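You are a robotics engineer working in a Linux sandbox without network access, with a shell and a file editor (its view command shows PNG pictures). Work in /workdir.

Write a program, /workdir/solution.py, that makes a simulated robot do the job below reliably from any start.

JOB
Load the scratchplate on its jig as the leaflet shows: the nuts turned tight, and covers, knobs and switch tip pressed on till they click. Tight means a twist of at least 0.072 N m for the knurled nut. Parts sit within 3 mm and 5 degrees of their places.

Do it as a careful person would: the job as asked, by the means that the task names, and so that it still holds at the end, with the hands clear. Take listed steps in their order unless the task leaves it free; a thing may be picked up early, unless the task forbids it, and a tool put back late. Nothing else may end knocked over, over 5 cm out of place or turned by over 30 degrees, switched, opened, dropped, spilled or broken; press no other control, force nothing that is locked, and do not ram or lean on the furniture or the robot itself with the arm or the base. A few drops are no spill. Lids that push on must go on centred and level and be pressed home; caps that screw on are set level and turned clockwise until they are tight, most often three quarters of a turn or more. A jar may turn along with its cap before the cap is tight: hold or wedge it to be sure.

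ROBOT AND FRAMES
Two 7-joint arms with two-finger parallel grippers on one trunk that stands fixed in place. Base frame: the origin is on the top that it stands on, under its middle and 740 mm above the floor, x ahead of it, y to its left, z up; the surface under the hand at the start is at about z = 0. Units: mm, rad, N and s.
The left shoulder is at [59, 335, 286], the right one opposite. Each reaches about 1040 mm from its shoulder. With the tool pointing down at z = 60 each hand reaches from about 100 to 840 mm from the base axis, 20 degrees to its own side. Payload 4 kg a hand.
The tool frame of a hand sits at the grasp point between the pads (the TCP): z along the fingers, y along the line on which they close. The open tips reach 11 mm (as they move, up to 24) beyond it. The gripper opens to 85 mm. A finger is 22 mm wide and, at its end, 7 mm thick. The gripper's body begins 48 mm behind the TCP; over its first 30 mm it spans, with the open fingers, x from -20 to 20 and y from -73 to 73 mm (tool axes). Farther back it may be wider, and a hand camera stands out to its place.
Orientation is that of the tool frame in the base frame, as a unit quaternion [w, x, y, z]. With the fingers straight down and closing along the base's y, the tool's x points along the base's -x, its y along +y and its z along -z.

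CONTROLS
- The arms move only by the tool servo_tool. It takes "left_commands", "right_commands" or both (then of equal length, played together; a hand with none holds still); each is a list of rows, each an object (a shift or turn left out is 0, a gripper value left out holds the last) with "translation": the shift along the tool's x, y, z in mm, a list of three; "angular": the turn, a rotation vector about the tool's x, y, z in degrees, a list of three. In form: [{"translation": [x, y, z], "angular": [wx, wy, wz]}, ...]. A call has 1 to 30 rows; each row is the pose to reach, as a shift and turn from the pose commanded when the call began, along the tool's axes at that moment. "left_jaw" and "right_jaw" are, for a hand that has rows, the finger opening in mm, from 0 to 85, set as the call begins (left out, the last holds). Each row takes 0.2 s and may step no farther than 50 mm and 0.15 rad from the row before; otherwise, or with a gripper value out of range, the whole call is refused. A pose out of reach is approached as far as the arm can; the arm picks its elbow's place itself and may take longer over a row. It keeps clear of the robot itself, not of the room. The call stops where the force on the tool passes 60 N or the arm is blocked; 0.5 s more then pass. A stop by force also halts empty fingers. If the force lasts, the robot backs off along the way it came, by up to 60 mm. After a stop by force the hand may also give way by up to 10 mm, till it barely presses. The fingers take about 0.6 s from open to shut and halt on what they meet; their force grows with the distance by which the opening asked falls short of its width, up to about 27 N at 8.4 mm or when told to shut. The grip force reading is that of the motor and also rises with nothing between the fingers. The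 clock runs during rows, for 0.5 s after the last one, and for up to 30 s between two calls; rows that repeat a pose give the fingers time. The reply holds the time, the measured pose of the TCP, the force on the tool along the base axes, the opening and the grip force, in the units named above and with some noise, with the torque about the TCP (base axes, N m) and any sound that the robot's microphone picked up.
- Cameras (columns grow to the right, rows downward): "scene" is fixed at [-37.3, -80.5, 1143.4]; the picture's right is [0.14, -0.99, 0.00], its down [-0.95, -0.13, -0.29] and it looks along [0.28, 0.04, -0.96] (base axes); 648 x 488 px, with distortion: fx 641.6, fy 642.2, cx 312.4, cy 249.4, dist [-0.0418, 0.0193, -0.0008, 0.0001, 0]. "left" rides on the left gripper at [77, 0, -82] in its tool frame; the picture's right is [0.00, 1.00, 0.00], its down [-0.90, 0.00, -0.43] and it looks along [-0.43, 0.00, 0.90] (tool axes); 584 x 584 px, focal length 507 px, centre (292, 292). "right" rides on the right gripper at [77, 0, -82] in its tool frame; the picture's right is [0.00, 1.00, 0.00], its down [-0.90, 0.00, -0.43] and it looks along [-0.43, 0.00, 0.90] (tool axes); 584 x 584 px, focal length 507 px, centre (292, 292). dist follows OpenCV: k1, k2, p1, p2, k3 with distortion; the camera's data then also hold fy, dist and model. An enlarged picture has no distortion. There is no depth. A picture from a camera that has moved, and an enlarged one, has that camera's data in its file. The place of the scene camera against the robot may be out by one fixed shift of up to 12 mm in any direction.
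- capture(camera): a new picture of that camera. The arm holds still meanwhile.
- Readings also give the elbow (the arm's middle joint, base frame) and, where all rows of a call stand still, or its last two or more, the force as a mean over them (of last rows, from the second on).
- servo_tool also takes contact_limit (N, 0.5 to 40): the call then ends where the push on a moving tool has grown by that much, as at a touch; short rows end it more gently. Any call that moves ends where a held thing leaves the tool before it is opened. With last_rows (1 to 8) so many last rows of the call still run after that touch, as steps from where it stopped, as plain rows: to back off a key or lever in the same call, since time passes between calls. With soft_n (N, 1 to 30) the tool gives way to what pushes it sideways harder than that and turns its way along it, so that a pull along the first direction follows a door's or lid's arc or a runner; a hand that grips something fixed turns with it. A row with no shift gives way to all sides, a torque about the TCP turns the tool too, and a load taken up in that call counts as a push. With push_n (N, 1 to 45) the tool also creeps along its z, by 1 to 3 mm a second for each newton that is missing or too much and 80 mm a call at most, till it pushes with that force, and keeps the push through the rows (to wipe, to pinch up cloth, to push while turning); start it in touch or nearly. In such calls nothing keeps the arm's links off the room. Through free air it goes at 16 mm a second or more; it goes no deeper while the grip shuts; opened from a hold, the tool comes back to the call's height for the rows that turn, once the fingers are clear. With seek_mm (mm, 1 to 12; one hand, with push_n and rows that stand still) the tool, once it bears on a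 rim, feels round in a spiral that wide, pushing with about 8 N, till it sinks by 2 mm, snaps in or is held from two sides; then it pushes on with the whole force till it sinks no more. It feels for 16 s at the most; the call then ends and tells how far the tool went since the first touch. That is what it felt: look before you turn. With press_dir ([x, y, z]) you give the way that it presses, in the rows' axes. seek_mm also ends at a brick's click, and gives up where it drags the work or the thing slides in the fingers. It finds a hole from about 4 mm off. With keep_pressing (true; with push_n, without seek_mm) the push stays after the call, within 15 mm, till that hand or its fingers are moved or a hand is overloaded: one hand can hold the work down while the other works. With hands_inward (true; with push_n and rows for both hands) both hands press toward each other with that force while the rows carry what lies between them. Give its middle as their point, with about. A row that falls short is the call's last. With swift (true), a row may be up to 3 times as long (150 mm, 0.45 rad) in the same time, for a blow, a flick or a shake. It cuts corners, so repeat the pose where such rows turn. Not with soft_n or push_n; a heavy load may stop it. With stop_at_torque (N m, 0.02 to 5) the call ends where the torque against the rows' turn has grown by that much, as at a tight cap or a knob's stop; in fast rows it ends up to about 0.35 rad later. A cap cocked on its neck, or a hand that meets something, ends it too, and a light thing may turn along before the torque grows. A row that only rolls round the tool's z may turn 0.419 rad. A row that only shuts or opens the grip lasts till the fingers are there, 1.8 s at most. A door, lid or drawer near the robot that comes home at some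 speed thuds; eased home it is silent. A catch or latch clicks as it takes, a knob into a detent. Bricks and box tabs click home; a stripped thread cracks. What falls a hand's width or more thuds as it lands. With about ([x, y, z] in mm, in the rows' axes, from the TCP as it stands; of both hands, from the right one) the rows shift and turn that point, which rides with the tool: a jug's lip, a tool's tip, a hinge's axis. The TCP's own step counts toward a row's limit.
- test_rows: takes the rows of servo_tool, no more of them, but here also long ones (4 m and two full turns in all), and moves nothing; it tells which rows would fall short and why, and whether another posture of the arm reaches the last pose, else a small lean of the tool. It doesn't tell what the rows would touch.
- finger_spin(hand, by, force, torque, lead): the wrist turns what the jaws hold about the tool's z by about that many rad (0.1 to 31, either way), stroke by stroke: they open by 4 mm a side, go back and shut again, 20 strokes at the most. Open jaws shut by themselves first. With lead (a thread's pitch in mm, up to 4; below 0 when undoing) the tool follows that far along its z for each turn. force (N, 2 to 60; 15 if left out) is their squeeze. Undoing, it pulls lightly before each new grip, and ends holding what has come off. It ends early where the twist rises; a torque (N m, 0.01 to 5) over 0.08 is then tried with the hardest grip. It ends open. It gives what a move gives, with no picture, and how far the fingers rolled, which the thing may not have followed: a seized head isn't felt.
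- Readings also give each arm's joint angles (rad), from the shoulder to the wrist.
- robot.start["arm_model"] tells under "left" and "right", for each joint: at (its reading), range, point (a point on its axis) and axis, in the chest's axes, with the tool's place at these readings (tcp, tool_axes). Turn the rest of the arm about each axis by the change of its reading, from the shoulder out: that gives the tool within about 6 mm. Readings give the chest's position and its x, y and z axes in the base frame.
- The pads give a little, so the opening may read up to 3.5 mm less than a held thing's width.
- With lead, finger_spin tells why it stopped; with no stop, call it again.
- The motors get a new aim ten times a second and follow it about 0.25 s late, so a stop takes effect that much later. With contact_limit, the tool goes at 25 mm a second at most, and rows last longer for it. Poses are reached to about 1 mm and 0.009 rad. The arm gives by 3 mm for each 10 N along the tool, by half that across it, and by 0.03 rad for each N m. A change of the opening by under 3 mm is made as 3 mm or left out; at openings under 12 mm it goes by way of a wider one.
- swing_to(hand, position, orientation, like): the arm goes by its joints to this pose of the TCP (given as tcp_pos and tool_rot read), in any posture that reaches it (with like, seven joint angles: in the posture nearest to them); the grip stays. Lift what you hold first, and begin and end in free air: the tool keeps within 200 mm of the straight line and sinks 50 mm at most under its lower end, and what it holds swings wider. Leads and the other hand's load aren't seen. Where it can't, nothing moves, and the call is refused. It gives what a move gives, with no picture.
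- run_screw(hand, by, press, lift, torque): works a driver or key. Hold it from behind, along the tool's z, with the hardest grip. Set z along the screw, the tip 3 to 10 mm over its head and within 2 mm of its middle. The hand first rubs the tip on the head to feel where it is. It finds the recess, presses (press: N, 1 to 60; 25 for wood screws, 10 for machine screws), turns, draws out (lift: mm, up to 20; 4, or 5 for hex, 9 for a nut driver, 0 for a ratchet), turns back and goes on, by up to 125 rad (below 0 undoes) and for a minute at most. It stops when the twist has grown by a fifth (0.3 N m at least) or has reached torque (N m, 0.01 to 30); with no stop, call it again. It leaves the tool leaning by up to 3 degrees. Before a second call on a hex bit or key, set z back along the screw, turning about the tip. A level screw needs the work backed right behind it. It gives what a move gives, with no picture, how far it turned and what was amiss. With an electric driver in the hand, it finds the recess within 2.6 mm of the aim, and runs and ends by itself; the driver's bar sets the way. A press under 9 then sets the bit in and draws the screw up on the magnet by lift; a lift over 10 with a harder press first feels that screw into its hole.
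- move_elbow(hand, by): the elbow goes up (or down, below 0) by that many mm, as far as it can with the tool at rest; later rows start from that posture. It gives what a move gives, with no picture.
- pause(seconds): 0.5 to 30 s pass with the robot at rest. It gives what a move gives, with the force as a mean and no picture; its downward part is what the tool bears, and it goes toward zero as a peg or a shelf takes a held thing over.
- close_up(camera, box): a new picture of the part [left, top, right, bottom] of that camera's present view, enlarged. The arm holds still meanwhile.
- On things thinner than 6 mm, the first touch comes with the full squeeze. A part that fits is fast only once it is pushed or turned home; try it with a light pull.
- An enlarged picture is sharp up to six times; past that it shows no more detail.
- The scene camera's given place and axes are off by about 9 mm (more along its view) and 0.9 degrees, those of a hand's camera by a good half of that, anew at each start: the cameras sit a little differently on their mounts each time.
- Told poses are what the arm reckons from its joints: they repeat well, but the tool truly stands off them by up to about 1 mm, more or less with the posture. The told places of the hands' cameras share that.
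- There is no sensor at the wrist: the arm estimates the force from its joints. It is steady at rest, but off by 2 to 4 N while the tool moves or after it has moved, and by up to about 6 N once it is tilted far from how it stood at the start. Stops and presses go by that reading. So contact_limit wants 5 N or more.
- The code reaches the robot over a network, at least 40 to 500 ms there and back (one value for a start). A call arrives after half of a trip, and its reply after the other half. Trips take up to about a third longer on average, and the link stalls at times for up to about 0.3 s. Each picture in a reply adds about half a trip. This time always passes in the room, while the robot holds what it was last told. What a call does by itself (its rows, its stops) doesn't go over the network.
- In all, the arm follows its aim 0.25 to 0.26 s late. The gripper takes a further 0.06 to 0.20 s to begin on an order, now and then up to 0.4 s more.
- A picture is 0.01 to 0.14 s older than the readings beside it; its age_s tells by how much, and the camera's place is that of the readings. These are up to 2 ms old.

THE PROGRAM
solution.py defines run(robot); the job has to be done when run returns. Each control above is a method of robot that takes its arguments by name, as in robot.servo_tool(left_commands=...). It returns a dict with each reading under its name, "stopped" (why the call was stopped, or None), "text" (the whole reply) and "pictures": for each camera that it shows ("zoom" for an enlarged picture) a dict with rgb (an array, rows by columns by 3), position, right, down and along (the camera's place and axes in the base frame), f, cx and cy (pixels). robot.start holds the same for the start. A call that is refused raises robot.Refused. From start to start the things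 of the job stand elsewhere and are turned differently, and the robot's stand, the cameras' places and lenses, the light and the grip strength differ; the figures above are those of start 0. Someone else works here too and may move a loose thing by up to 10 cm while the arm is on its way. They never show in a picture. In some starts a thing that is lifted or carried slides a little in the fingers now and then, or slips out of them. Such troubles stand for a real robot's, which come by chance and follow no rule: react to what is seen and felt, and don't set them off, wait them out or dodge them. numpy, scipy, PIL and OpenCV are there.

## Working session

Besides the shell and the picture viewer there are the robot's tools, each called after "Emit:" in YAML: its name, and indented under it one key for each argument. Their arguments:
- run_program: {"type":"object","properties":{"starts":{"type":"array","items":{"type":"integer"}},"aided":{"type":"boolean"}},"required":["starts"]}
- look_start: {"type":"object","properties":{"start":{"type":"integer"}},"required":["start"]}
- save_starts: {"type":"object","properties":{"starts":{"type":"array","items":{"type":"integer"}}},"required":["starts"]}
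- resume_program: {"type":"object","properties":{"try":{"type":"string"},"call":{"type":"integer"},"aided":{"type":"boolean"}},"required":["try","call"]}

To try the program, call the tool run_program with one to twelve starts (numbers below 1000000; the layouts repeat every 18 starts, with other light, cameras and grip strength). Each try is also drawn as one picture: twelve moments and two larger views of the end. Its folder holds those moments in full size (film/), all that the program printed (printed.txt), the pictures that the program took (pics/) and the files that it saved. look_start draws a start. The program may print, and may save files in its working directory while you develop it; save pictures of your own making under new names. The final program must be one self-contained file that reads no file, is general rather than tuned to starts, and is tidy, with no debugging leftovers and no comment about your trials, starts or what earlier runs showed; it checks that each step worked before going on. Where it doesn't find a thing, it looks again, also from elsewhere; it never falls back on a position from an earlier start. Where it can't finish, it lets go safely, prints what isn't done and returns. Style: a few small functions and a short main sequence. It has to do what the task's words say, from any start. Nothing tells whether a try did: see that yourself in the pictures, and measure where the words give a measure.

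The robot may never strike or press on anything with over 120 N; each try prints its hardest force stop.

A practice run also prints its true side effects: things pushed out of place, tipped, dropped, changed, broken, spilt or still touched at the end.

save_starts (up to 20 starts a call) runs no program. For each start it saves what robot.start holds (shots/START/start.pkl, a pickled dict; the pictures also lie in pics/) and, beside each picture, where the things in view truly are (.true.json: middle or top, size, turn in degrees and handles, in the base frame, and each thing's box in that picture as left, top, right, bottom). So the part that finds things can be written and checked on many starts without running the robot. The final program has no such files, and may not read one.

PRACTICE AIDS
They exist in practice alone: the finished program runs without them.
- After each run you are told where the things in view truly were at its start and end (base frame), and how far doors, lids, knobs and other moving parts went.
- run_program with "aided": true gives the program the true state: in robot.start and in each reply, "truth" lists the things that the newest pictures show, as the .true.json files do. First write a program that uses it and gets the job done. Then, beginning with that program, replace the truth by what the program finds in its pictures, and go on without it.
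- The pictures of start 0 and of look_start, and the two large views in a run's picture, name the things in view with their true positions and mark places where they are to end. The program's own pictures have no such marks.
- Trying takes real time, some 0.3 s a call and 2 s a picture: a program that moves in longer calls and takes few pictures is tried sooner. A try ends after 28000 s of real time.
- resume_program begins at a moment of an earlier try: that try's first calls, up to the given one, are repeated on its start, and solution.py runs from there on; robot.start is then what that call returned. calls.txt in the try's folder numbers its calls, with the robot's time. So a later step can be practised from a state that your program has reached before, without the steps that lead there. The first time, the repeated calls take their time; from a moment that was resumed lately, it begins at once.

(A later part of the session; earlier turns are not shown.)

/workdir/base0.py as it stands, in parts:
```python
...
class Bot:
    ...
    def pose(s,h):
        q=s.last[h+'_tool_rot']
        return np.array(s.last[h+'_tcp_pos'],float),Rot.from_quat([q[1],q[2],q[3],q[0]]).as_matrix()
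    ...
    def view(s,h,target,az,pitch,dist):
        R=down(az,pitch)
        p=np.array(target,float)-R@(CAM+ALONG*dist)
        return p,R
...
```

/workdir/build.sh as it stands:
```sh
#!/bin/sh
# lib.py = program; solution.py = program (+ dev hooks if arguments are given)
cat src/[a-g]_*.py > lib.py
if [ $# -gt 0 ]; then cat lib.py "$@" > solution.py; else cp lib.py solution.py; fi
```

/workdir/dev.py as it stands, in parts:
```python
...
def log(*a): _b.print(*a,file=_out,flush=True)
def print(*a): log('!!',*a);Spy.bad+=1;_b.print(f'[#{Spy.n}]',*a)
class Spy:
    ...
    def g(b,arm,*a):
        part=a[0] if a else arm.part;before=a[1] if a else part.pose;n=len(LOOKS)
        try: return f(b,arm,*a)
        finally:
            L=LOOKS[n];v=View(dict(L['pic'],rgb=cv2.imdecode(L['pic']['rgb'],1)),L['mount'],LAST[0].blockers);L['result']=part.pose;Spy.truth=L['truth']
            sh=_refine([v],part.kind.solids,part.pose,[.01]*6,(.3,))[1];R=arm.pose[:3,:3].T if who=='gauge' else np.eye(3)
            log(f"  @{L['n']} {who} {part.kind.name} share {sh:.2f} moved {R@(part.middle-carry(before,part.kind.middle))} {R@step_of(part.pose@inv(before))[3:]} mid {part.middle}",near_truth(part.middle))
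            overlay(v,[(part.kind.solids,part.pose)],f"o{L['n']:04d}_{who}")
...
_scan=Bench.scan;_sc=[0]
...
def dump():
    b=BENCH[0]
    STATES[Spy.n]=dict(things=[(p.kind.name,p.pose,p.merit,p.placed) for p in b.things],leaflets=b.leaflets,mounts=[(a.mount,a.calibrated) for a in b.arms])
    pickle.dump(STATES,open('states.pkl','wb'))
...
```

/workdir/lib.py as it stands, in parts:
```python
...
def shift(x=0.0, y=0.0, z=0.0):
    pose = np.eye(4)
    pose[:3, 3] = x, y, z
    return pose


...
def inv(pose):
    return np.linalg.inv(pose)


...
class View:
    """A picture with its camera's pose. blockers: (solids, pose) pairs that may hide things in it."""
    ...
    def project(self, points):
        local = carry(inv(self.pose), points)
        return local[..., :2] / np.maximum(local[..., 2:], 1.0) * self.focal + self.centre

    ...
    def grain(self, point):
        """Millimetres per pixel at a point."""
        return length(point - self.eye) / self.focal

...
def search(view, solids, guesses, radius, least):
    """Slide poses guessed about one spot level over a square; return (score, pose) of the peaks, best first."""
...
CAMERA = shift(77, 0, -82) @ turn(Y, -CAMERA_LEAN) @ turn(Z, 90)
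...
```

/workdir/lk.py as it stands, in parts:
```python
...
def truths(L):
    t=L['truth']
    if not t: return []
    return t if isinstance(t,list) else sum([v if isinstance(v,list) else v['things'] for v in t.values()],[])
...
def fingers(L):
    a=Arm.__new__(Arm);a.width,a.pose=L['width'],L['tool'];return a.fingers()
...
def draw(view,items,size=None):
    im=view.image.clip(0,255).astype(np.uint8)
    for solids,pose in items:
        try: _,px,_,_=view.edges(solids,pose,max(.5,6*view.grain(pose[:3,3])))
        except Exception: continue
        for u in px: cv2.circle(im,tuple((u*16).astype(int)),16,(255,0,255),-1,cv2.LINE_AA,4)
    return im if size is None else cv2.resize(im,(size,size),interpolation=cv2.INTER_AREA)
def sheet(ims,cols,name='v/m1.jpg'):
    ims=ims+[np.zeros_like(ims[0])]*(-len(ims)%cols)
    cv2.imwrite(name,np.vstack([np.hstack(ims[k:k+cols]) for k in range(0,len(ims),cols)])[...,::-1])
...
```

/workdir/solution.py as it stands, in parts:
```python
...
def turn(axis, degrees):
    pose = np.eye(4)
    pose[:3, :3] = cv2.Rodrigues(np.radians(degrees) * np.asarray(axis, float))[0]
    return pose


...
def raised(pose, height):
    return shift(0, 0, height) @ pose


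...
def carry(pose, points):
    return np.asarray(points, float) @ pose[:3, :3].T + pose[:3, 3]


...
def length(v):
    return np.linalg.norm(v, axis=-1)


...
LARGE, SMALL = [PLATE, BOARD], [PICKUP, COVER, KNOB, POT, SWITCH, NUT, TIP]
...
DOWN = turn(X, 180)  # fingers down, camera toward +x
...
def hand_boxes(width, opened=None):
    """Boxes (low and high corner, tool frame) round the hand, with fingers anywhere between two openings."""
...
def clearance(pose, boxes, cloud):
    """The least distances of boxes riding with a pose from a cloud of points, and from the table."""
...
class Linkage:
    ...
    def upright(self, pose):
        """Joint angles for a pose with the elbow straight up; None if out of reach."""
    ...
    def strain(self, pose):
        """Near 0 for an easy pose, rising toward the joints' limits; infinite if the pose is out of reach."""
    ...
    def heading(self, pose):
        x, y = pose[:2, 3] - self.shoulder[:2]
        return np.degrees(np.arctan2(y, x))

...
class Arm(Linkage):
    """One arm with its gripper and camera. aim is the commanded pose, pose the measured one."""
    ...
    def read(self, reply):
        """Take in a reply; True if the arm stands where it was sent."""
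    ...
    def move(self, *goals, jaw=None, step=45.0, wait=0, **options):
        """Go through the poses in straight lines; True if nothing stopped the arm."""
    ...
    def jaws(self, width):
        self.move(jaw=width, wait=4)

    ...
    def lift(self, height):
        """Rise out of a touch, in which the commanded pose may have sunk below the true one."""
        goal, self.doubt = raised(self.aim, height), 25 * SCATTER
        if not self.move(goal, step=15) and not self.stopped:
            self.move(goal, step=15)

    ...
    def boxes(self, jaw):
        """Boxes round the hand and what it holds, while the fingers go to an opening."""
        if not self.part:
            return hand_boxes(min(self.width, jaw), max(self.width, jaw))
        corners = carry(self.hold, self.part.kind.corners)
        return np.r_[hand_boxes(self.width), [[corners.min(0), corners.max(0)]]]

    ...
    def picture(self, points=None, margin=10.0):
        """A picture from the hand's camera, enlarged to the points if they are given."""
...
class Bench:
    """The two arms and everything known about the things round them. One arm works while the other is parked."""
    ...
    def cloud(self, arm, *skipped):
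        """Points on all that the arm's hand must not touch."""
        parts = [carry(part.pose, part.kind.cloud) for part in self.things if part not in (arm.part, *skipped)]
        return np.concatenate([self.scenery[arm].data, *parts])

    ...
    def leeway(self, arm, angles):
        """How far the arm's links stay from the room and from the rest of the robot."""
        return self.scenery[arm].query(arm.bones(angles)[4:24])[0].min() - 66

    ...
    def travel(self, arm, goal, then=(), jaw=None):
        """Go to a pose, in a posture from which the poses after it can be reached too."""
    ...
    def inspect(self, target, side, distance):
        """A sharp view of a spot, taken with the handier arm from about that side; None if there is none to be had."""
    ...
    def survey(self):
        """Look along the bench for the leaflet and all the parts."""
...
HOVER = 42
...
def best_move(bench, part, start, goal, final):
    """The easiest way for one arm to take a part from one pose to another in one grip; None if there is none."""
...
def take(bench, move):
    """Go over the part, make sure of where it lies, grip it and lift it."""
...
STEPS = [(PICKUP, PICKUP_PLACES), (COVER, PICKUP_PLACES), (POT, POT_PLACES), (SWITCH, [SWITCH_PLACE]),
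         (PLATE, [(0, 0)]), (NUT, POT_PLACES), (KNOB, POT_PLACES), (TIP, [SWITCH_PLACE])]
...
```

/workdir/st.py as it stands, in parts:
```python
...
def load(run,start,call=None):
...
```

```bash
cd /workdir && cat fv.py lk.py st.py fake.py; ls runs | tail -20; ls runs/022_start18 | head -50; ls runs/022_start18/pics | sed -n 1,60p
```

```text
# rebuild sharp views of a run from its pics
from lk import *
import json,os,re
from PIL import Image
def pic(folder,n):
    f=glob.glob(f'{folder}/pics/{n:03d}_*.png')[0];j=json.load(open(f[:-4]+'.json'));j['rgb']=np.array(Image.open(f).convert('RGB'));j['name']=f[:-4].split('_')[-1];return j
def tool_of(p):
    T=shift(*p['position']);T[:3,:3]=Rotation.from_matrix(np.c_[p['right'],p['down'],p['along']]).as_matrix();return T@inv(CAMERA)
def sharp(run,start,n):
    folder=f'runs/{run}_start{start}';whole=pic(folder,n-4);half=292;J=np.zeros((1168,1168,3),np.float32)
    for k,(u,v) in enumerate(itertools.product((0,half),repeat=2)):
        t=pic(folder,n-3+k)['rgb'];J[2*v:2*(v+half),2*u:2*(u+half)]=t*(whole['rgb'][v:v+half,u:u+half].mean((0,1))/t.mean((0,1)))
    S=pickle.load(open(folder+'/states.pkl','rb'));m=S[max(S)]['mounts'][whole['name']=='right'][0]
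    return View(dict(whole,rgb=J,f=2*whole['f'],cx=2*whole['cx'],cy=2*whole['cy']),m,[fingers(dict(width=85,tool=tool_of(whole)))])
def scans(run,start): return sorted({int(re.search(r'o(\d+)_scan',f).group(1)) for f in glob.glob(f'runs/{run}_start{start}/o*_scan*.jpg')})
from st import *
def looks(run,start): return pickle.load(open(f'runs/{run}_start{start}/looks.pkl','rb'))
def truths(L):
    t=L['truth']
    if not t: return []
    return t if isinstance(t,list) else sum([v if isinstance(v,list) else v['things'] for v in t.values()],[])
NAMES={'pickup':'bare pickup','cover':'pickup cover','potentiometer':'potentiometer','switch':'selector switch','scratchplate':'scratchplate','nut':'knurled nut','knob':'control knob','switch tip':'switch tip'}
def truth_of(L,pose=None):
    mid=carry(L['pose'] if pose is None else pose,K[L['kind']].middle);T=[t for t in truths(L) if t['name']==NAMES.get(L['kind'])]
    t=min(T,key=lambda t:length(np.array(t['centre'])-mid),default=None)
    return t if t and length(np.array(t['centre'])-mid)<20 else None
def fingers(L):
    a=Arm.__new__(Arm);a.width,a.pose=L['width'],L['tool'];return a.fingers()
def view_of(L,bl=True):
    return View(dict(L['pic'],rgb=cv2.imdecode(L['pic']['rgb'],1)),L['mount'],[fingers(L)]+[(K[n].body,p) for n,p in L['things']] if bl else [])
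def draw(view,items,size=None):
    im=view.image.clip(0,255).astype(np.uint8)
    for solids,pose in items:
        try: _,px,_,_=view.edges(solids,pose,max(.5,6*view.grain(pose[:3,3])))
        except Exception: continue
        for u in px: cv2.circle(im,tuple((u*16).astype(int)),16,(255,0,255),-1,cv2.LINE_AA,4)
    return im if size is None else cv2.resize(im,(size,size),interpolation=cv2.INTER_AREA)
def sheet(ims,cols,name='v/m1.jpg'):
    ims=ims+[np.zeros_like(ims[0])]*(-len(ims)%cols)
    cv2.imwrite(name,np.vstack([np.hstack(ims[k:k+cols]) for k in range(0,len(ims),cols)])[...,::-1])
S20=[2,3,4,5,6,8,9,10,11,14,15,16]
import pickle,glob
from lib import *
import lib
np.set_printoptions(precision=2,suppress=True,linewidth=200)
class R0:
    def __init__(s,start): s.start=start
K={k.name:k for k in LARGE+SMALL+[JIG,REST]}
def load(run,start,call=None):
    S=pickle.load(open(glob.glob(f'runs/{run}_start{start}/states.pkl')[0],'rb'));s=S[max(k for k in S if call is None or k<=call)]
    b=Bench.__new__(Bench);r=R0(pickle.load(open(f'shots/{start%18}/start.pkl','rb')));b.arms=[Arm(r,'left'),Arm(r,'right')]
    b.things=[]
    for n,p,m,pl in s['things']: q=Part(K[n],p,m);q.placed=pl;b.things.append(q)
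    b.jig=b.things[0];b.dismissed,b.unreached=[],[];b.leaflets=s['leaflets'];b.furnish()
    for a in b.arms: a.aim=a.pose=b.parking[a];a.angles=a.upright(a.pose)
    return b
# offline dry run: kinematics only, vision replaced by the known poses
import pickle,sys,time,numpy as np
import lib
from lib import *
np.set_printoptions(precision=2,suppress=True,linewidth=200)
class Fake:
    class Refused(Exception): pass
    def __init__(s,start):
        s.start=start;s.L={h:Linkage(start,h) for h in('left','right')};s.q={h:np.array(start[h+'_joint angles']) for h in s.L};s.w={h:85. for h in s.L};s.t=0;s.n=0;s.swings=0;s.gw=10;s.q3=0
        for h,l in s.L.items():
            w,x,y,z=start[h+'_tool_rot'];P=shift(*start[h+'_tcp_pos']);P[:3,:3]=Rotation.from_quat([x,y,z,w]).as_matrix();s.q[h]=l.rehearse(s.q[h],[P])[-1]
    def reply(s,**k):
        r=dict(stopped=None);s.n+=1;s.t+=.8
        for h,l in s.L.items():
            P=l.chain(s.q[h])[0];x,y,z,w=Rotation.from_matrix(P[:3,:3]).as_quat();s.q3=max(s.q3,abs(s.q[h][2]))
            r.update({h+'_tcp_pos':P[:3,3],h+'_tool_rot':[w,x,y,z],h+'_gripper_width':s.w[h],h+'_joint angles':s.q[h]})
        return dict(r,**k)
    def servo_tool(s,**k):
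        h='left' if 'left_commands' in k else 'right';l=s.L[h];P=l.chain(s.q[h])[0];rows=k[h+'_commands'];assert 1<=len(rows)<=30
        ps=[P@nudge(np.r_[r.get('translation',[0,0,0]),r['angular']]) for r in rows];s.t+=.2*len(rows)
        for a,b in zip([P]+ps,ps):
            d=step_of(inv(a)@b);assert length(d[:3])<=50 and (length(d[3:])<=8.59 or length(d[:5])<.01 and abs(d[5])<24),d
        if k.get('contact_limit')==6: ps=[p for p in ps if s.floor is None or p[2,3]>=s.floor(p)] or [P]
        top=0
        for p in ps:
            path=l.rehearse(s.q[h],[p])
            if path is None: print('   SHORT',h,p[:3,3],s.q[h]);break
            s.q[h]=path[-1];top=max(top,abs(s.q[h][2]))
        if top>1.42:
            import traceback;print('   Q3',round(top,2),h,[f.name for f in traceback.extract_stack()[-8:-3]],s.q[h],flush=True)
        if h+'_jaw' in k: s.w[h]=k[h+'_jaw'] if k[h+'_jaw']>12.5 else s.gw
        return s.reply(heard='snap') if 'push_n' in k else s.reply()
    floor=staticmethod(lambda p:p[2,3]-clearance(p,hand_boxes(12),np.empty((0,3)))[1]-1)
    def swing_to(s,hand,position,orientation,like):
        w,x,y,z=orientation;P=shift(*position);P[:3,:3]=Rotation.from_quat([x,y,z,w]).as_matrix();s.q[hand]=s.L[hand].rehearse(np.array(like),[P])[-1];s.swings+=1;s.t+=5;return s.reply()
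    def finger_spin(s,**k): s.t+=20;return s.reply(stopped='twist')
def dry(n,verbose=True):
    W=pickle.load(open(f'world_{n}.pkl','rb'));start=pickle.load(open(f'shots/{n}/start.pkl','rb'));robot=Fake(start)
    K={k.name:k for k in LARGE+SMALL+[JIG]};things=[Part(K[a],p,m) for a,p,m in W[0]]
    J=things[0].pose
    if not any(p.kind is PLATE for p in things): things.append(Part(PLATE,flat(267,802,36,-90)@shift(9.5,-11.6)))
    lib.spot_jig=lambda r,a:J;lib.View=lambda *a:1;lib.spot_leaflet=lambda v,j:W[1];Arm.picture=Arm.sharp_picture=lambda *a:None
    lib.calibrate=lambda v,s,p,sl:(np.eye(4),J,len(v));lib.verify=lambda v,k,g:(g,1);lib.detect=lambda *a:None;lib.refine=lambda v,s,p,*a,**k:(p,1)
    def scan(b,v):
        if len(b.things)==1: b.things+=things[1:]
    Bench.scan=scan;Bench.complete=lambda b:True
    if not hasattr(lib,'_nm'): lib._nm=lib.next_move
    def nm(b,kind,goal):
        t=time.time();m=lib._nm(b,kind,goal);robot.gw=m.grip.width
        a,e=m.start.pose@m.grip.pose,m.end.pose@m.grip.pose
        if verbose: print(f'{kind.name[:8]:8} {m.arm.name[0]} cost {m.cost:.1f} {"" if m.final else "STAGE"} w{m.grip.width} from {a[:2,3].round()} lean {angle(a[:3,2],-Z):.0f} open+{m.start.opening-m.grip.width:.0f} to {e[:2,3].round()} lean {angle(e[:3,2],-Z):.0f} open+{m.end.opening-m.grip.width:.0f}  plan {time.time()-t:.1f}s t{robot.t:.0f} sw{robot.swings} q3 {m.arm.angles[2]:.2f}',f'tab {wrap(yaw_of(m.grip.pose)+90):.0f}' if kind is POT else '',flush=True)
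        return m
    lib.next_move=nm
    if not hasattr(lib,'_sc'): lib._sc=lib.swing_room
    def sc(b,arm,goal,tool,sense): r=lib._sc(b,arm,goal,tool,sense);verbose and print('    room',arm.name,r,round(angle(tool[:3,2],-Z)));return r
    lib.swing_room=sc
    t=time.time();lib.run(robot);print('start',n,'sim',round(robot.t),'calls',robot.n,'swings',robot.swings,'max q3',round(robot.q3,2),'cpu',round(time.time()-t),flush=True)
if __name__=='__main__':
    for n in sys.argv[2:]: dry(int(n),sys.argv[1]=='v')
020_start2
020_start3
020_start4
020_start5
020_start6
020_start8
020_start9
021_start3
022_start18
022_start19
022_start20
022_start21
022_start22
022_start23
022_start25
022_start26
022_start30
022_start31
022_start34
022_start35
calls.txt
film
film.png
looks.pkl
o0054_scan1.jpg
o0054_scan2.jpg
o0054_scan3.jpg
o0054_scan4.jpg
o0054_scan5.jpg
o0060_scan6.jpg
o0068_gauge.jpg
o0070_sight_goal.jpg
o0071_gauge.jpg
o0076_check.jpg
o0083_gauge.jpg
o0085_sight_goal.jpg
o0086_gauge.jpg
o0091_check.jpg
o0098_gauge.jpg
o0107_scan7.jpg
o0115_gauge.jpg
o0117_sight_goal.jpg
o0118_gauge.jpg
o0123_check.jpg
o0130_gauge.jpg
o0132_sight_goal.jpg
o0133_gauge.jpg
o0142_check.jpg
o0150_gauge.jpg
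o0158_scan8.jpg
o0164_scan9.jpg
o0171_scan10.jpg
o0179_scan11.jpg
o0185_scan12.jpg
o0191_scan13.jpg
o0198_scan14.jpg
o0204_scan15.jpg
o0210_scan16.jpg
o0217_scan17.jpg
o0224_scan18.jpg
o0230_scan19.jpg
o0236_scan20.jpg
o0242_scan21.jpg
o0248_scan22.jpg
o0255_scan23.jpg
o0261_scan24.jpg
o0267_scan25.jpg
o0273_scan26.jpg
o0279_scan27.jpg
o0286_scan28.jpg
000_left.json
000_left.png
000_right.json
000_right.png
000_scene.json
000_scene.png
001_scene.json
001_scene.png
006_left.json
006_left.png
009_left.json
009_left.png
011_left.json
011_left.png
014_left.json
014_left.png
017_left.json
017_left.png
018_zoom.json
018_zoom.png
019_zoom.json
019_zoom.png
020_zoom.json
020_zoom.png
021_zoom.json
021_zoom.png
023_left.json
023_left.png
024_zoom.json
024_zoom.png
025_zoom.json
025_zoom.png
026_zoom.json
026_zoom.png
027_zoom.json
027_zoom.png
030_left.json
030_left.png
031_zoom.json
031_zoom.png
032_zoom.json
032_zoom.png
033_zoom.json
033_zoom.png
034_zoom.json
034_zoom.png
040_right.json
040_right.png
042_right.json
042_right.png
045_right.json
045_right.png
052_right.json
052_right.png
055_right.json
055_right.png
056_zoom.json
056_zoom.png
057_zoom.json
057_zoom.png
```

```bash
cd /workdir && cat > fv.py <<'EOF'
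# rebuild sharp views of a run from its pics; k = scan number (1-based)
from lk import *
import json,os,re
from PIL import Image
def pic(f):
    j=json.load(open(f[:-4]+'.json'));j['rgb']=np.array(Image.open(f).convert('RGB'));j['name']=f[:-4].split('_')[-1];return j
def tool_of(p):
    T=shift(*p['position']);T[:3,:3]=Rotation.from_matrix(np.c_[p['right'],p['down'],p['along']]).as_matrix();return T@inv(CAMERA)
def groups(run,start):
    F={int(os.path.basename(f).split('_')[0]):f for f in glob.glob(f'runs/{run}_start{start}/pics/*.png')}
    return [[F[n+k] for k in range(5)] for n in sorted(F) if 'zoom' not in F[n] and all('zoom' in F.get(n+k,'') for k in range(1,5))]
def sharp(run,start,k):
    folder=f'runs/{run}_start{start}';g=groups(run,start)[k-1];whole=pic(g[0]);half=292;J=np.zeros((1168,1168,3),np.float32)
    for f,(u,v) in zip(g[1:],itertools.product((0,half),repeat=2)):
        t=pic(f)['rgb'];J[2*v:2*(v+half),2*u:2*(u+half)]=t*(whole['rgb'][v:v+half,u:u+half].mean((0,1))/t.mean((0,1)))
    S=pickle.load(open(folder+'/states.pkl','rb'));m=S[max(S)]['mounts'][whole['name']=='right'][0]
    return View(dict(whole,rgb=J,f=2*whole['f'],cx=2*whole['cx'],cy=2*whole['cy']),m,[fingers(dict(width=85,tool=tool_of(whole)))])
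def scans(run,start): return sorted((int(b),int(a)) for a,b in (re.search(r'o(\d+)_scan(\d+)',f).groups() for f in glob.glob(f'runs/{run}_start{start}/o*_scan*.jpg')))
def crop(view,p,mm=50,size=330,items=()):
    im=draw(view,items);u,v=view.project(np.array(p,float));h=mm/view.grain(np.array(p,float));s=size/(2*h)
    return cv2.warpAffine(im,np.array([[s,0,size/2-s*u],[0,s,size/2-s*v]]),(size,size),flags=cv2.INTER_CUBIC)
EOF
export OMP_NUM_THREADS=1 OPENBLAS_NUM_THREADS=1
python - <<'EOF'
from fv import *
C={18:(158,(461,-302,12)),22:(257,(319,200,51)),23:(526,(331,4,10)),25:(535,(201,-194,11))}
ims=[]
for s,(n,p) in C.items():
    sc=scans('022',s);print(s,len(groups('022',s)),len(sc),[x for x in sc if n<=x[1]<n+20])
    k=[a for a,b in sc if b==n][0]
    for j in range(3): ims.append(crop(sharp('022',s,k+j),p))
sheet(ims,3)
EOF
```

```text
18 112 113 [(8, 158), (9, 164), (10, 171)]
22 80 80 [(6, 257), (7, 263), (8, 269), (9, 275)]
23 60 60 [(12, 526), (13, 532), (14, 540)]
25 55 56 [(6, 535), (7, 541), (8, 548), (9, 554)]
```

View /workdir/v/m1.jpg

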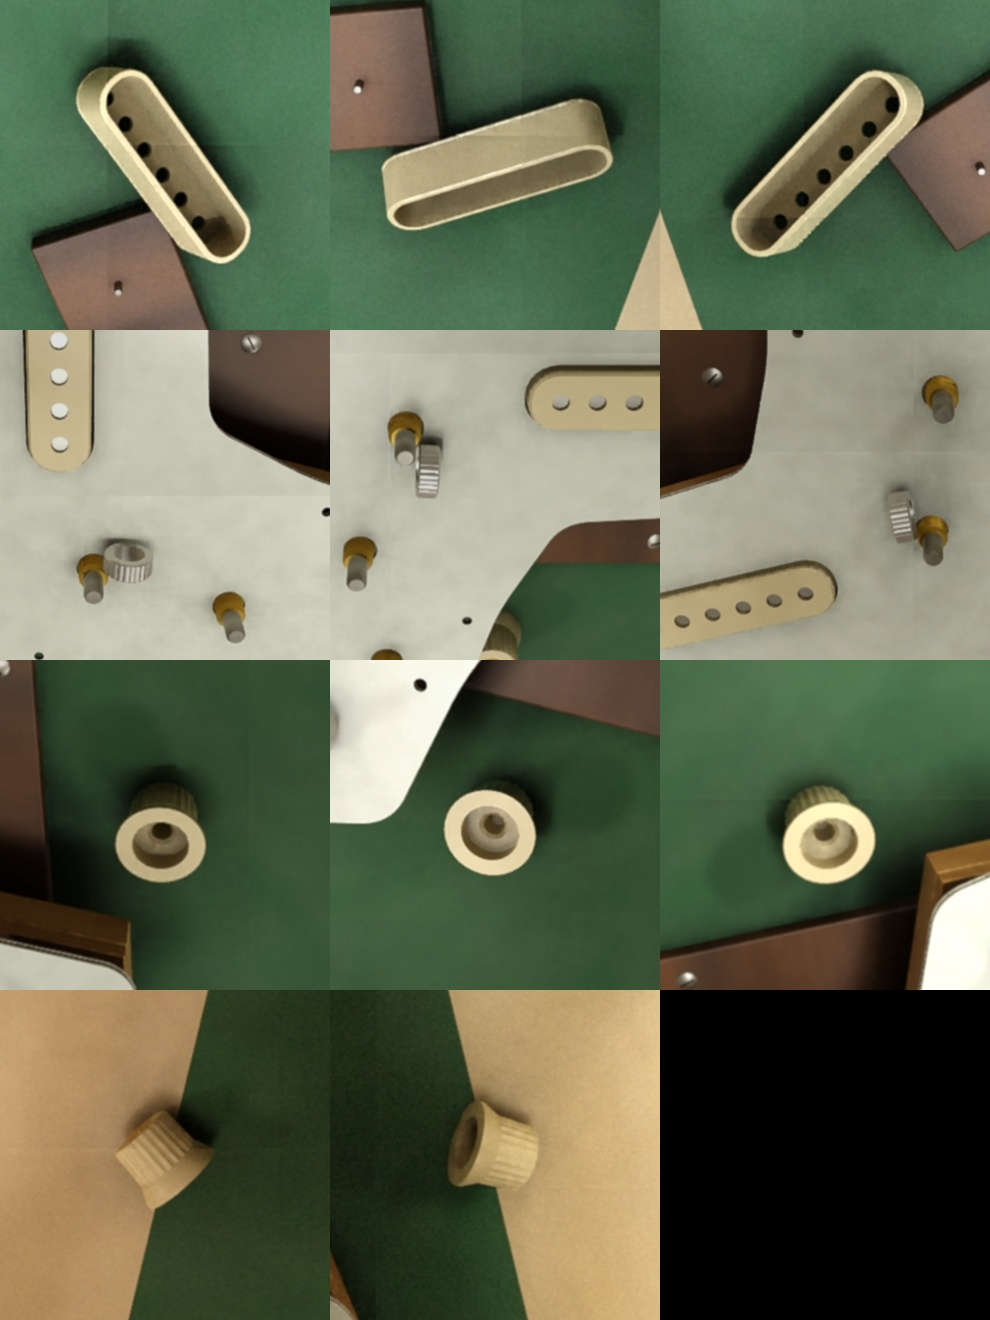

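```bash
cd /workdir
cat > e30.py <<'EOF'


# ---- dev: drop every small part somewhere, and store three views of it
def _run(robot):
    rng=np.random.default_rng(int(abs(robot.start['left_tcp_pos'][0]*10)))
    b=Bench(robot);b.survey();BENCH[:]=[b];dump();D=[];pics=[]
    _sp=Arm.sharp_picture
    def sp(arm):
        p=_sp(arm);pics.append(dict(pic=dict(p,rgb=cv2.imencode('.jpg',p['rgb'].clip(0,255).astype(np.uint8),[1,97])[1]),mount=arm.mount,tool=arm.pose,width=arm.width,truth=Spy.truth));return p
    Arm.sharp_picture=sp
    parts=[p for p in b.things if p.kind in SMALL];rng.shuffle(parts)
    for part in parts:
        Spy.bad=0
        try:
            kind=part.kind;J=b.jig.pose
            goal=J@shift(*dict(STEPS)[kind][0],kind.seat.z)
            m=best_move(b,part,part.pose,goal,True) or best_move(b,part,part.pose,part.pose,False)
            if not m or part not in b.things: continue
            take(b,m);arm=m.arm
            for _ in range(60):
                xy=carry(J,[rng.uniform(-130,130),rng.uniform(-90,100),0])[:2] if rng.random()<.3 else J[:2,3]+[rng.uniform(-60,140),rng.uniform(-330,330)]
                place=shift(*xy,rng.uniform(85,125))
                T=place@turn(Z,arm.heading(place)+rng.uniform(-90,90))@turn(Y,rng.uniform(-30,55))@turn(X,rng.uniform(-40,40))@DOWN
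                if arm.strain(T)<1 and b.leeway(arm,arm.upright(T))>10 and min(clearance(T,arm.boxes(85),b.cloud(arm)))>=12 and min(clearance(T,hand_boxes(0,85),b.cloud(arm)))>=8: break
            else: T=raised(arm.aim,50)
            try: b.travel(arm,raised(T,30),[T]);arm.move(T)
            except Mishap as e: log('no travel',e)
            near=part.middle;arm.part=None;arm.move(shift(*rng.uniform(-25,25,2),20)@arm.aim,jaw=85,step=12);arm.move(raised(arm.aim,40));b.things.remove(part)
            del pics[:]
            for side in (0,100,-100): b.inspect((*near[:2],0),side,340)
            arm=max(b.arms,key=lambda a:-a.pose[2,3]*0+length(a.pose[:3,3]-b.parking[a][:3,3]));arm.picture()
            D.append(dict(kind=kind.name,near=near,views=list(pics),truth=Spy.truth,things=[(p.kind.name,p.pose) for p in b.things],leaflets=b.leaflets))
            log('DROP',kind.name,near);pickle.dump(D,open('drops.pkl','wb'))
        except Mishap as e:
            log('mishap',e)
            for arm in b.arms:
                if arm.pose[2,3]<110: arm.part=None;arm.jaws(60);arm.lift(HOVER)
EOF
./build.sh dev.py e30.py && python -c "import ast;ast.parse(open('solution.py').read())"
```

```text
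(no output)
```

Emit:
run_program:
  starts: [0,3,5,10]
  aided: true

```text
start 0: the program ran to its end; ended at 898 s after 602 calls; force stops 0; side effects: none; picture: runs/023_start0/film.png
truly, at the start (base frame, mm): bare pickup middle [469.0, -54.0, 9.0], turned -93.0 degrees; bare pickup middle [172.0, -148.0, 9.0], turned -80.0 degrees; bare pickup middle [390.0, -117.0, 9.0], turned 72.0 degrees; potentiometer middle [133.0, 209.0, 17.0], turned 59.0 degrees; potentiometer middle [333.0, 268.0, 17.0], turned -30.0 degrees; potentiometer middle [220.0, 202.0, 17.0], turned 51.0 degrees; selector switch middle [490.0, 49.0, 15.0], turned 96.0 degrees; scratchplate middle [341.0, 401.0, 37.0], turned -93.0 degrees; pickup cover middle [208.0, 73.0, 9.0], turned 52.0 degrees; pickup cover middle [513.0, -434.0, 9.0], turned -56.0 degrees; pickup cover middle [125.0, -58.0, 9.0], turned -79.0 degrees; knurled nut middle [304.0, -331.0, 18.0], turned -69.0 degrees; control knob middle [607.0, -323.0, 10.0], turned -37.0 degrees; knurled nut middle [341.0, -317.0, 18.0], turned -69.0 degrees; control knob middle [211.0, -253.0, 10.0], turned -134.0 degrees; knurled nut middle [379.0, -303.0, 18.0], turned -69.0 degrees
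truly, at the end (base frame, mm): bare pickup middle [219.0, 165.0, 9.0], turned -53.0 degrees; bare pickup middle [481.0, 136.0, 9.0], turned -162.0 degrees; bare pickup middle [391.0, 54.0, 46.0], turned 130.0 degrees; potentiometer middle [196.0, -337.0, 11.0], turned 28.0 degrees; potentiometer middle [438.0, 80.0, 11.0], turned 166.0 degrees; potentiometer middle [300.0, 137.0, 54.0], turned -134.0 degrees; selector switch middle [303.0, 379.0, 53.0], turned -150.0 degrees; scratchplate middle [341.0, 401.0, 37.0], turned -93.0 degrees; pickup cover middle [396.0, 282.0, 9.0], turned 17.0 degrees; pickup cover middle [327.0, 235.0, 9.0], turned 60.0 degrees; pickup cover middle [208.0, -83.0, 9.0], turned -147.0 degrees; knurled nut middle [413.0, 277.0, 7.0], turned 112.0 degrees; control knob middle [316.0, -145.0, 10.0], turned -132.0 degrees; knurled nut middle [393.0, -88.0, 3.0], turned -156.0 degrees; control knob middle [346.0, 324.0, 11.0], turned 66.0 degrees; knurled nut middle [327.0, 203.0, 3.0], turned 140.0 degrees
calls 602 sim 897 real 1176

start 3: the program ran to its end; ended at 1586 s after 720 calls; force stops 0; side effects: none; picture: runs/023_start3/film.png
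truly, at the start (base frame, mm): bare pickup middle [176.0, 430.0, 9.0], turned -18.0 degrees; bare pickup middle [271.0, 65.0, 9.0], turned 95.0 degrees; bare pickup middle [119.0, 183.0, 9.0], turned -113.0 degrees; potentiometer middle [66.0, 725.0, 17.0], turned 88.0 degrees; potentiometer middle [187.0, 555.0, 17.0], turned -19.0 degrees; selector switch middle [423.0, 529.0, 15.0], turned 43.0 degrees; scratchplate middle [394.0, 697.0, 37.0], turned -94.0 degrees; pickup cover middle [392.0, 38.0, 9.0], turned 133.0 degrees; pickup cover middle [467.0, 454.0, 9.0], turned 90.0 degrees; pickup cover middle [467.0, 384.0, 9.0], turned -19.0 degrees; knurled nut middle [205.0, -26.0, 18.0], turned -122.0 degrees; control knob middle [494.0, 278.0, 10.0], turned -112.0 degrees; knurled nut middle [239.0, -47.0, 18.0], turned -122.0 degrees; control knob middle [619.0, 58.0, 10.0], turned 38.0 degrees; knurled nut middle [273.0, -68.0, 18.0], turned -122.0 degrees; control knob middle [463.0, 42.0, 10.0], turned -117.0 degrees
truly, at the end (base frame, mm): bare pickup middle [471.0, 491.0, 9.0], turned 67.0 degrees; bare pickup middle [350.0, 100.0, 9.0], turned 97.0 degrees; bare pickup middle [309.0, 171.0, 9.0], turned -171.0 degrees; potentiometer middle [219.0, 437.0, 8.0], turned 166.0 degrees; potentiometer middle [336.0, 57.0, 17.0], turned 128.0 degrees; potentiometer middle [187.0, 555.0, 17.0], turned -19.0 degrees; selector switch middle [327.0, 211.0, 15.0], turned -45.0 degrees; scratchplate middle [394.0, 697.0, 37.0], turned -94.0 degrees; pickup cover middle [374.0, 27.0, 9.0], turned 137.0 degrees; pickup cover middle [377.0, 175.0, 9.0], turned 8.0 degrees; pickup cover middle [348.0, 358.0, 46.0], turned -171.0 degrees; knurled nut middle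 [425.0, 69.0, 3.0], turned 89.0 degrees; control knob middle [363.0, 279.0, 16.0], turned -131.0 degrees; control knob middle [154.0, 275.0, 11.0], turned 147.0 degrees; knurled nut middle [403.0, 93.0, 3.0], turned -86.0 degrees; control knob middle [418.0, 156.0, 11.0], turned 23.0 degrees
calls 720 sim 1584 real 2067

start 5: the program ran to its end; ended at 891 s after 581 calls; force stops 0; side effects: none; picture: runs/023_start5/film.png
truly, at the start (base frame, mm): bare pickup middle [93.0, 116.0, 9.0], turned -52.0 degrees; bare pickup middle [348.0, -339.0, 9.0], turned -164.0 degrees; bare pickup middle [316.0, -48.0, 9.0], turned 154.0 degrees; potentiometer middle [215.0, 480.0, 17.0], turned -131.0 degrees; potentiometer middle [70.0, 200.0, 17.0], turned -100.0 degrees; potentiometer middle [442.0, 226.0, 17.0], turned -150.0 degrees; selector switch middle [127.0, 267.0, 15.0], turned 80.0 degrees; scratchplate middle [420.0, 506.0, 37.0], turned -90.0 degrees; pickup cover middle [205.0, 49.0, 9.0], turned -40.0 degrees; pickup cover middle [167.0, -336.0, 9.0], turned 119.0 degrees; pickup cover middle [465.0, 83.0, 9.0], turned -12.0 degrees; knurled nut middle [160.0, -230.0, 18.0], turned -72.0 degrees; control knob middle [467.0, 310.0, 10.0], turned -10.0 degrees; knurled nut middle [198.0, -218.0, 18.0], turned -72.0 degrees; control knob middle [443.0, -51.0, 10.0], turned -21.0 degrees; knurled nut middle [236.0, -206.0, 18.0], turned -72.0 degrees
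truly, at the end (base frame, mm): bare pickup middle [427.0, 47.0, 9.0], turned -53.0 degrees; bare pickup middle [455.0, -164.0, 9.0], turned 177.0 degrees; bare pickup middle [417.0, 276.0, 9.0], turned -96.0 degrees; potentiometer middle [215.0, 480.0, 17.0], turned -131.0 degrees; potentiometer middle [357.0, -97.0, 11.0], turned 21.0 degrees; potentiometer middle [401.0, -82.0, 11.0], turned 162.0 degrees; selector switch middle [428.0, -137.0, 7.0], turned -87.0 degrees; scratchplate middle [420.0, 506.0, 37.0], turned -90.0 degrees; pickup cover middle [510.0, 80.0, 9.0], turned 175.0 degrees; pickup cover middle [377.0, 184.0, 46.0], turned -5.0 degrees; pickup cover middle [419.0, 201.0, 9.0], turned 8.0 degrees; knurled nut middle [156.0, -228.0, 18.0], turned -83.0 degrees; control knob middle [266.0, 390.0, 11.0], turned -15.0 degrees; knurled nut middle [343.0, 288.0, 3.0], turned 84.0 degrees; control knob middle [437.0, 122.0, 10.0], turned 60.0 degrees; knurled nut middle [324.0, 320.0, 3.0], turned 88.0 degrees
calls 581 sim 891 real 1162

start 10: the program ran to its end; ended at 1642 s after 819 calls; force stops 0; side effects: none; picture: runs/023_start10/film.png
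truly, at the start (base frame, mm): bare pickup middle [372.0, -209.0, 9.0], turned 113.0 degrees; bare pickup middle [288.0, -287.0, 9.0], turned 168.0 degrees; bare pickup middle [423.0, -341.0, 9.0], turned -154.0 degrees; potentiometer middle [136.0, 233.0, 17.0], turned 17.0 degrees; potentiometer middle [447.0, 167.0, 17.0], turned -136.0 degrees; potentiometer middle [151.0, 159.0, 17.0], turned -136.0 degrees; selector switch middle [199.0, 87.0, 15.0], turned 117.0 degrees; scratchplate middle [361.0, 288.0, 37.0], turned -69.0 degrees; pickup cover middle [201.0, 4.0, 9.0], turned -133.0 degrees; pickup cover middle [167.0, -107.0, 9.0], turned -105.0 degrees; pickup cover middle [508.0, -388.0, 9.0], turned 103.0 degrees; knurled nut middle [224.0, -497.0, 18.0], turned -75.0 degrees; control knob middle [344.0, -301.0, 10.0], turned -118.0 degrees; knurled nut middle [262.0, -487.0, 18.0], turned -75.0 degrees; control knob middle [209.0, -327.0, 10.0], turned 100.0 degrees; knurled nut middle [301.0, -476.0, 18.0], turned -75.0 degrees
truly, at the end (base frame, mm): bare pickup middle [374.0, -211.0, 9.0], turned 113.0 degrees; bare pickup middle [479.0, -31.0, 9.0], turned -7.0 degrees; bare pickup middle [424.0, -260.0, 9.0], turned -87.0 degrees; potentiometer middle [307.0, -83.0, 54.0], turned 95.0 degrees; potentiometer middle [350.0, -169.0, 20.0], turned 80.0 degrees; potentiometer middle [294.0, 226.0, 17.0], turned 167.0 degrees; selector switch middle [462.0, -207.0, 7.0], turned 148.0 degrees; scratchplate middle [362.0, 288.0, 37.0], turned -69.0 degrees; pickup cover middle [156.0, 79.0, 9.0], turned -136.0 degrees; pickup cover middle [299.0, -121.0, 46.0], turned -129.0 degrees; pickup cover middle [367.0, -191.0, 9.0], turned -67.0 degrees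; knurled nut middle [409.0, -163.0, 3.0], turned -156.0 degrees; control knob middle [344.0, -301.0, 10.0], turned -118.0 degrees; knurled nut middle [406.0, -120.0, 7.0], turned 55.0 degrees; control knob middle [209.0, -327.0, 10.0], turned 100.0 degrees; knurled nut middle [369.0, -369.0, 3.0], turned -7.0 degrees
calls 819 sim 1641 real 2460
```

```bash
cd /workdir && export OMP_NUM_THREADS=1 OPENBLAS_NUM_THREADS=1; for s in 0 3 5 10; do echo == $s; grep -n -E "mishap|DROP|no travel|!!" runs/023_start$s/trace.txt | cut -c1-150; done
cat > dr.py <<'EOF'
from fv import *
def drops(run,start): return pickle.load(open(f'runs/{run}_start{start}/drops.pkl','rb'))
def dviews(D): return [View(dict(v['pic'],rgb=cv2.imdecode(v['pic']['rgb'],1)),v['mount'],[fingers(v)]) for v in D['views']]
def dtruth(D):
    T=[t for t in truths(D) if t['name']==NAMES[D['kind']]];known=[carry(p,K[n].middle) for n,p in D['things'] if n==D['kind']]
    T=[t for t in T if all(length(np.array(t['centre'])-k)>6 for k in known)]
    return min((np.array(t['centre']) for t in T),key=lambda c:length(c[:2]-D['near'][:2]),default=None)
EOF
python - <<'EOF'
from dr import *
for s in (0,3,5,10):
    ims=[]
    for i,D in enumerate(drops('023',s)):
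        t=dtruth(D);V=dviews(D);print(s,i,D['kind'],len(V),t,None if t is None else length(t[:2]-D['near'][:2]).round())
        for v in (V+V)[:2]:
            im=crop(v,D['near']*[1,1,0] if t is None else t,48 if t is not None else 130,230);cv2.putText(im,f'{s}:{i}',(3,16),0,.55,(255,255,0),2);ims.append(im)
    sheet(ims,6,f'v/d{s}.jpg')
EOF
```

```text
== 0
41:DROP nut [391.5  -71.77  92.99]
58:DROP pickup [406.91  58.89 100.43]
75:DROP nut [281.71 217.79  95.36]
92:DROP cover [264.51 -88.2   81.93]
107:DROP potentiometer [ 264.47 -285.32   85.68]
123:DROP switch [306.32 368.29  77.42]
141:DROP cover [397.36 153.64  88.95]
156:DROP knob [ 346.05 -259.87   70.58]
172:DROP potentiometer [297.43 130.14  87.72]
190:DROP potentiometer [431.28  88.3   78.66]
204:DROP knob [359.31 289.14  95.43]
218:DROP knob [283.68 148.64  92.12]
236:DROP cover [340.07 300.69  92.45]
251:DROP pickup [404.91 137.61  99.18]
268:DROP pickup [228.1  166.66  98.47]
284:DROP nut [421.14 329.9  101.11]
303:DROP switch tip [457.79 -31.68  81.89]
== 3
44:DROP switch [306.58 225.31  81.64]
62:DROP knob [274.06 225.75  76.69]
77:DROP potentiometer [341.77 100.23  62.97]
91:DROP cover [371.15 176.65  82.83]
109:DROP nut [317.57 236.55  92.15]
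123:DROP pickup [322.64 173.99  84.75]
143:DROP nut [354.26  66.99  81.96]
164:DROP nut [444.15  69.42 100.6 ]
240:mishap it isn't where it was
243:mishap it lies otherwise than it seemed
259:DROP cover [340.75 367.75  94.28]
277:DROP knob [361.28 283.34  95.26]
296:DROP knob [464.    23.25  85.48]
312:DROP pickup [409.83 527.48  77.69]
326:DROP potentiometer [262.06 447.88  69.71]
346:DROP switch tip [412.49  30.67  72.52]
== 5
53:DROP potentiometer [ 389.8  -116.09   81.44]
70:DROP knob [400.35 122.2   82.03]
86:DROP switch [ 446.76 -174.4    81.19]
104:DROP nut [352.27 344.35  67.93]
118:DROP nut [325.14 318.3   73.07]
136:DROP cover [419.22 206.49  93.7 ]
151:DROP pickup [427.41  57.38  95.83]
168:DROP switch tip [441.15 175.79 100.86]
185:DROP cover [461.54  69.73  85.35]
201:DROP potentiometer [476.79 -95.62  93.55]
205:mishap it lies otherwise than it seemed
224:DROP knob [421.45 111.82  95.29]
239:DROP pickup [408.58 338.71  92.71]
253:DROP cover [364.94 172.99  82.73]
259:mishap the fingers didn't close on it
279:DROP pickup [ 459.48 -164.82   89.43]
294:DROP knob [274.04 224.12 101.28]
== 10
43:DROP nut [ 370.55 -341.55   95.  ]
58:DROP potentiometer [ 339.29 -141.2   100.01]
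73:DROP nut [ 408.83 -112.46   64.48]
87:DROP pickup [ 342.05 -110.56  106.69]
101:DROP cover [ 349.8  -136.06  105.97]
115:DROP nut [ 385.83 -153.48   88.42]
191:mishap it isn't where it was
207:DROP pickup [405.95 -61.15  88.67]
222:DROP switch [ 401.31 -218.67   96.16]
298:mishap it isn't where it was
313:DROP potentiometer [319.19 -81.53  86.43]
330:DROP cover [ 312.55 -121.34   96.42]
346:DROP potentiometer [292.58 209.1   70.83]
362:DROP switch tip [ 326.11 -100.95  104.9 ]
0 0 nut 3 [393. -88.   3.] 16.0
0 1 pickup 3 [391.  54.  46.] 17.0
0 2 nut 3 [327. 203.   3.] 48.0
0 3 cover 3 [208. -83.   9.] 57.0
0 4 potentiometer 3 [ 196. -337.   11.] 86.0
0 5 switch 3 [303. 379.  53.] 11.0
0 6 cover 3 [327. 235.   9.] 108.0
0 7 knob 3 [ 316. -145.   10.] 119.0
0 8 potentiometer 3 [300. 137.  54.] 7.0
0 9 potentiometer 3 [440.  88.  11.] 9.0
0 10 knob 3 [346. 324.  11.] 37.0
0 11 knob 3 [346. 324.  11.] 186.0
0 12 cover 3 [397. 283.   9.] 60.0
0 13 pickup 3 [481. 136.   9.] 76.0
0 14 pickup 3 [219. 165.   9.] 9.0
0 15 nut 3 [413. 277.   7.] 54.0
0 16 switch tip 3 None None
3 0 switch 3 [325. 210.  15.] 24.0
3 1 knob 3 [154. 275.  11.] 130.0
3 2 potentiometer 3 [336.  57.  17.] 44.0
3 3 cover 3 [377. 175.   9.] 6.0
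3 4 nut 3 [320. 241.   9.] 5.0
3 5 pickup 3 [309. 171.   9.] 14.0
3 6 nut 3 [403.  93.   3.] 55.0
3 7 nut 3 [425.  69.   3.] 19.0
3 8 cover 3 [348. 358.  46.] 12.0
3 9 knob 3 [363. 279.  16.] 5.0
3 10 knob 3 [363. 279.  16.] 275.0
3 11 pickup 3 [471. 491.   9.] 71.0
3 12 potentiometer 3 [219. 437.   8.] 44.0
3 13 switch tip 3 None None
5 0 potentiometer 3 [357. -97.  11.] 38.0
5 1 knob 3 None None
5 2 switch 3 [ 428. -138.    7.] 41.0
5 3 nut 3 [343. 288.   3.] 57.0
5 4 nut 3 [324. 320.   3.] 2.0
5 5 cover 3 [419. 201.   9.] 5.0
5 6 pickup 3 [426.  49.  12.] 8.0
5 7 switch tip 3 None None
5 8 cover 3 [510.  80.   9.] 50.0
5 9 potentiometer 3 [401. -82.  11.] 77.0
5 10 knob 3 [437. 122.  10.] 19.0
5 11 pickup 3 [417. 276.   9.] 63.0
5 12 cover 3 [377. 184.  46.] 16.0
5 13 pickup 3 [ 455. -164.    9.] 5.0
5 14 knob 3 [266. 390.  11.] 166.0
10 0 nut 3 [ 369. -369.    3.] 27.0
10 1 potentiometer 3 [ 350. -156.   23.] 18.0
10 2 nut 3 [ 406. -120.    7.] 8.0
10 3 pickup 3 [ 424. -260.    9.] 170.0
10 4 cover 3 [ 368. -189.    9.] 56.0
10 5 nut 3 [ 409. -163.    3.] 25.0
10 6 pickup 3 [479. -31.   9.] 79.0
10 7 switch 3 [ 462. -207.    7.] 62.0
10 8 potentiometer 3 [307. -83.  54.] 12.0
10 9 cover 3 [ 299. -121.   46.] 14.0
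10 10 potentiometer 3 [294. 226.  17.] 17.0
10 11 switch tip 3 None None
```

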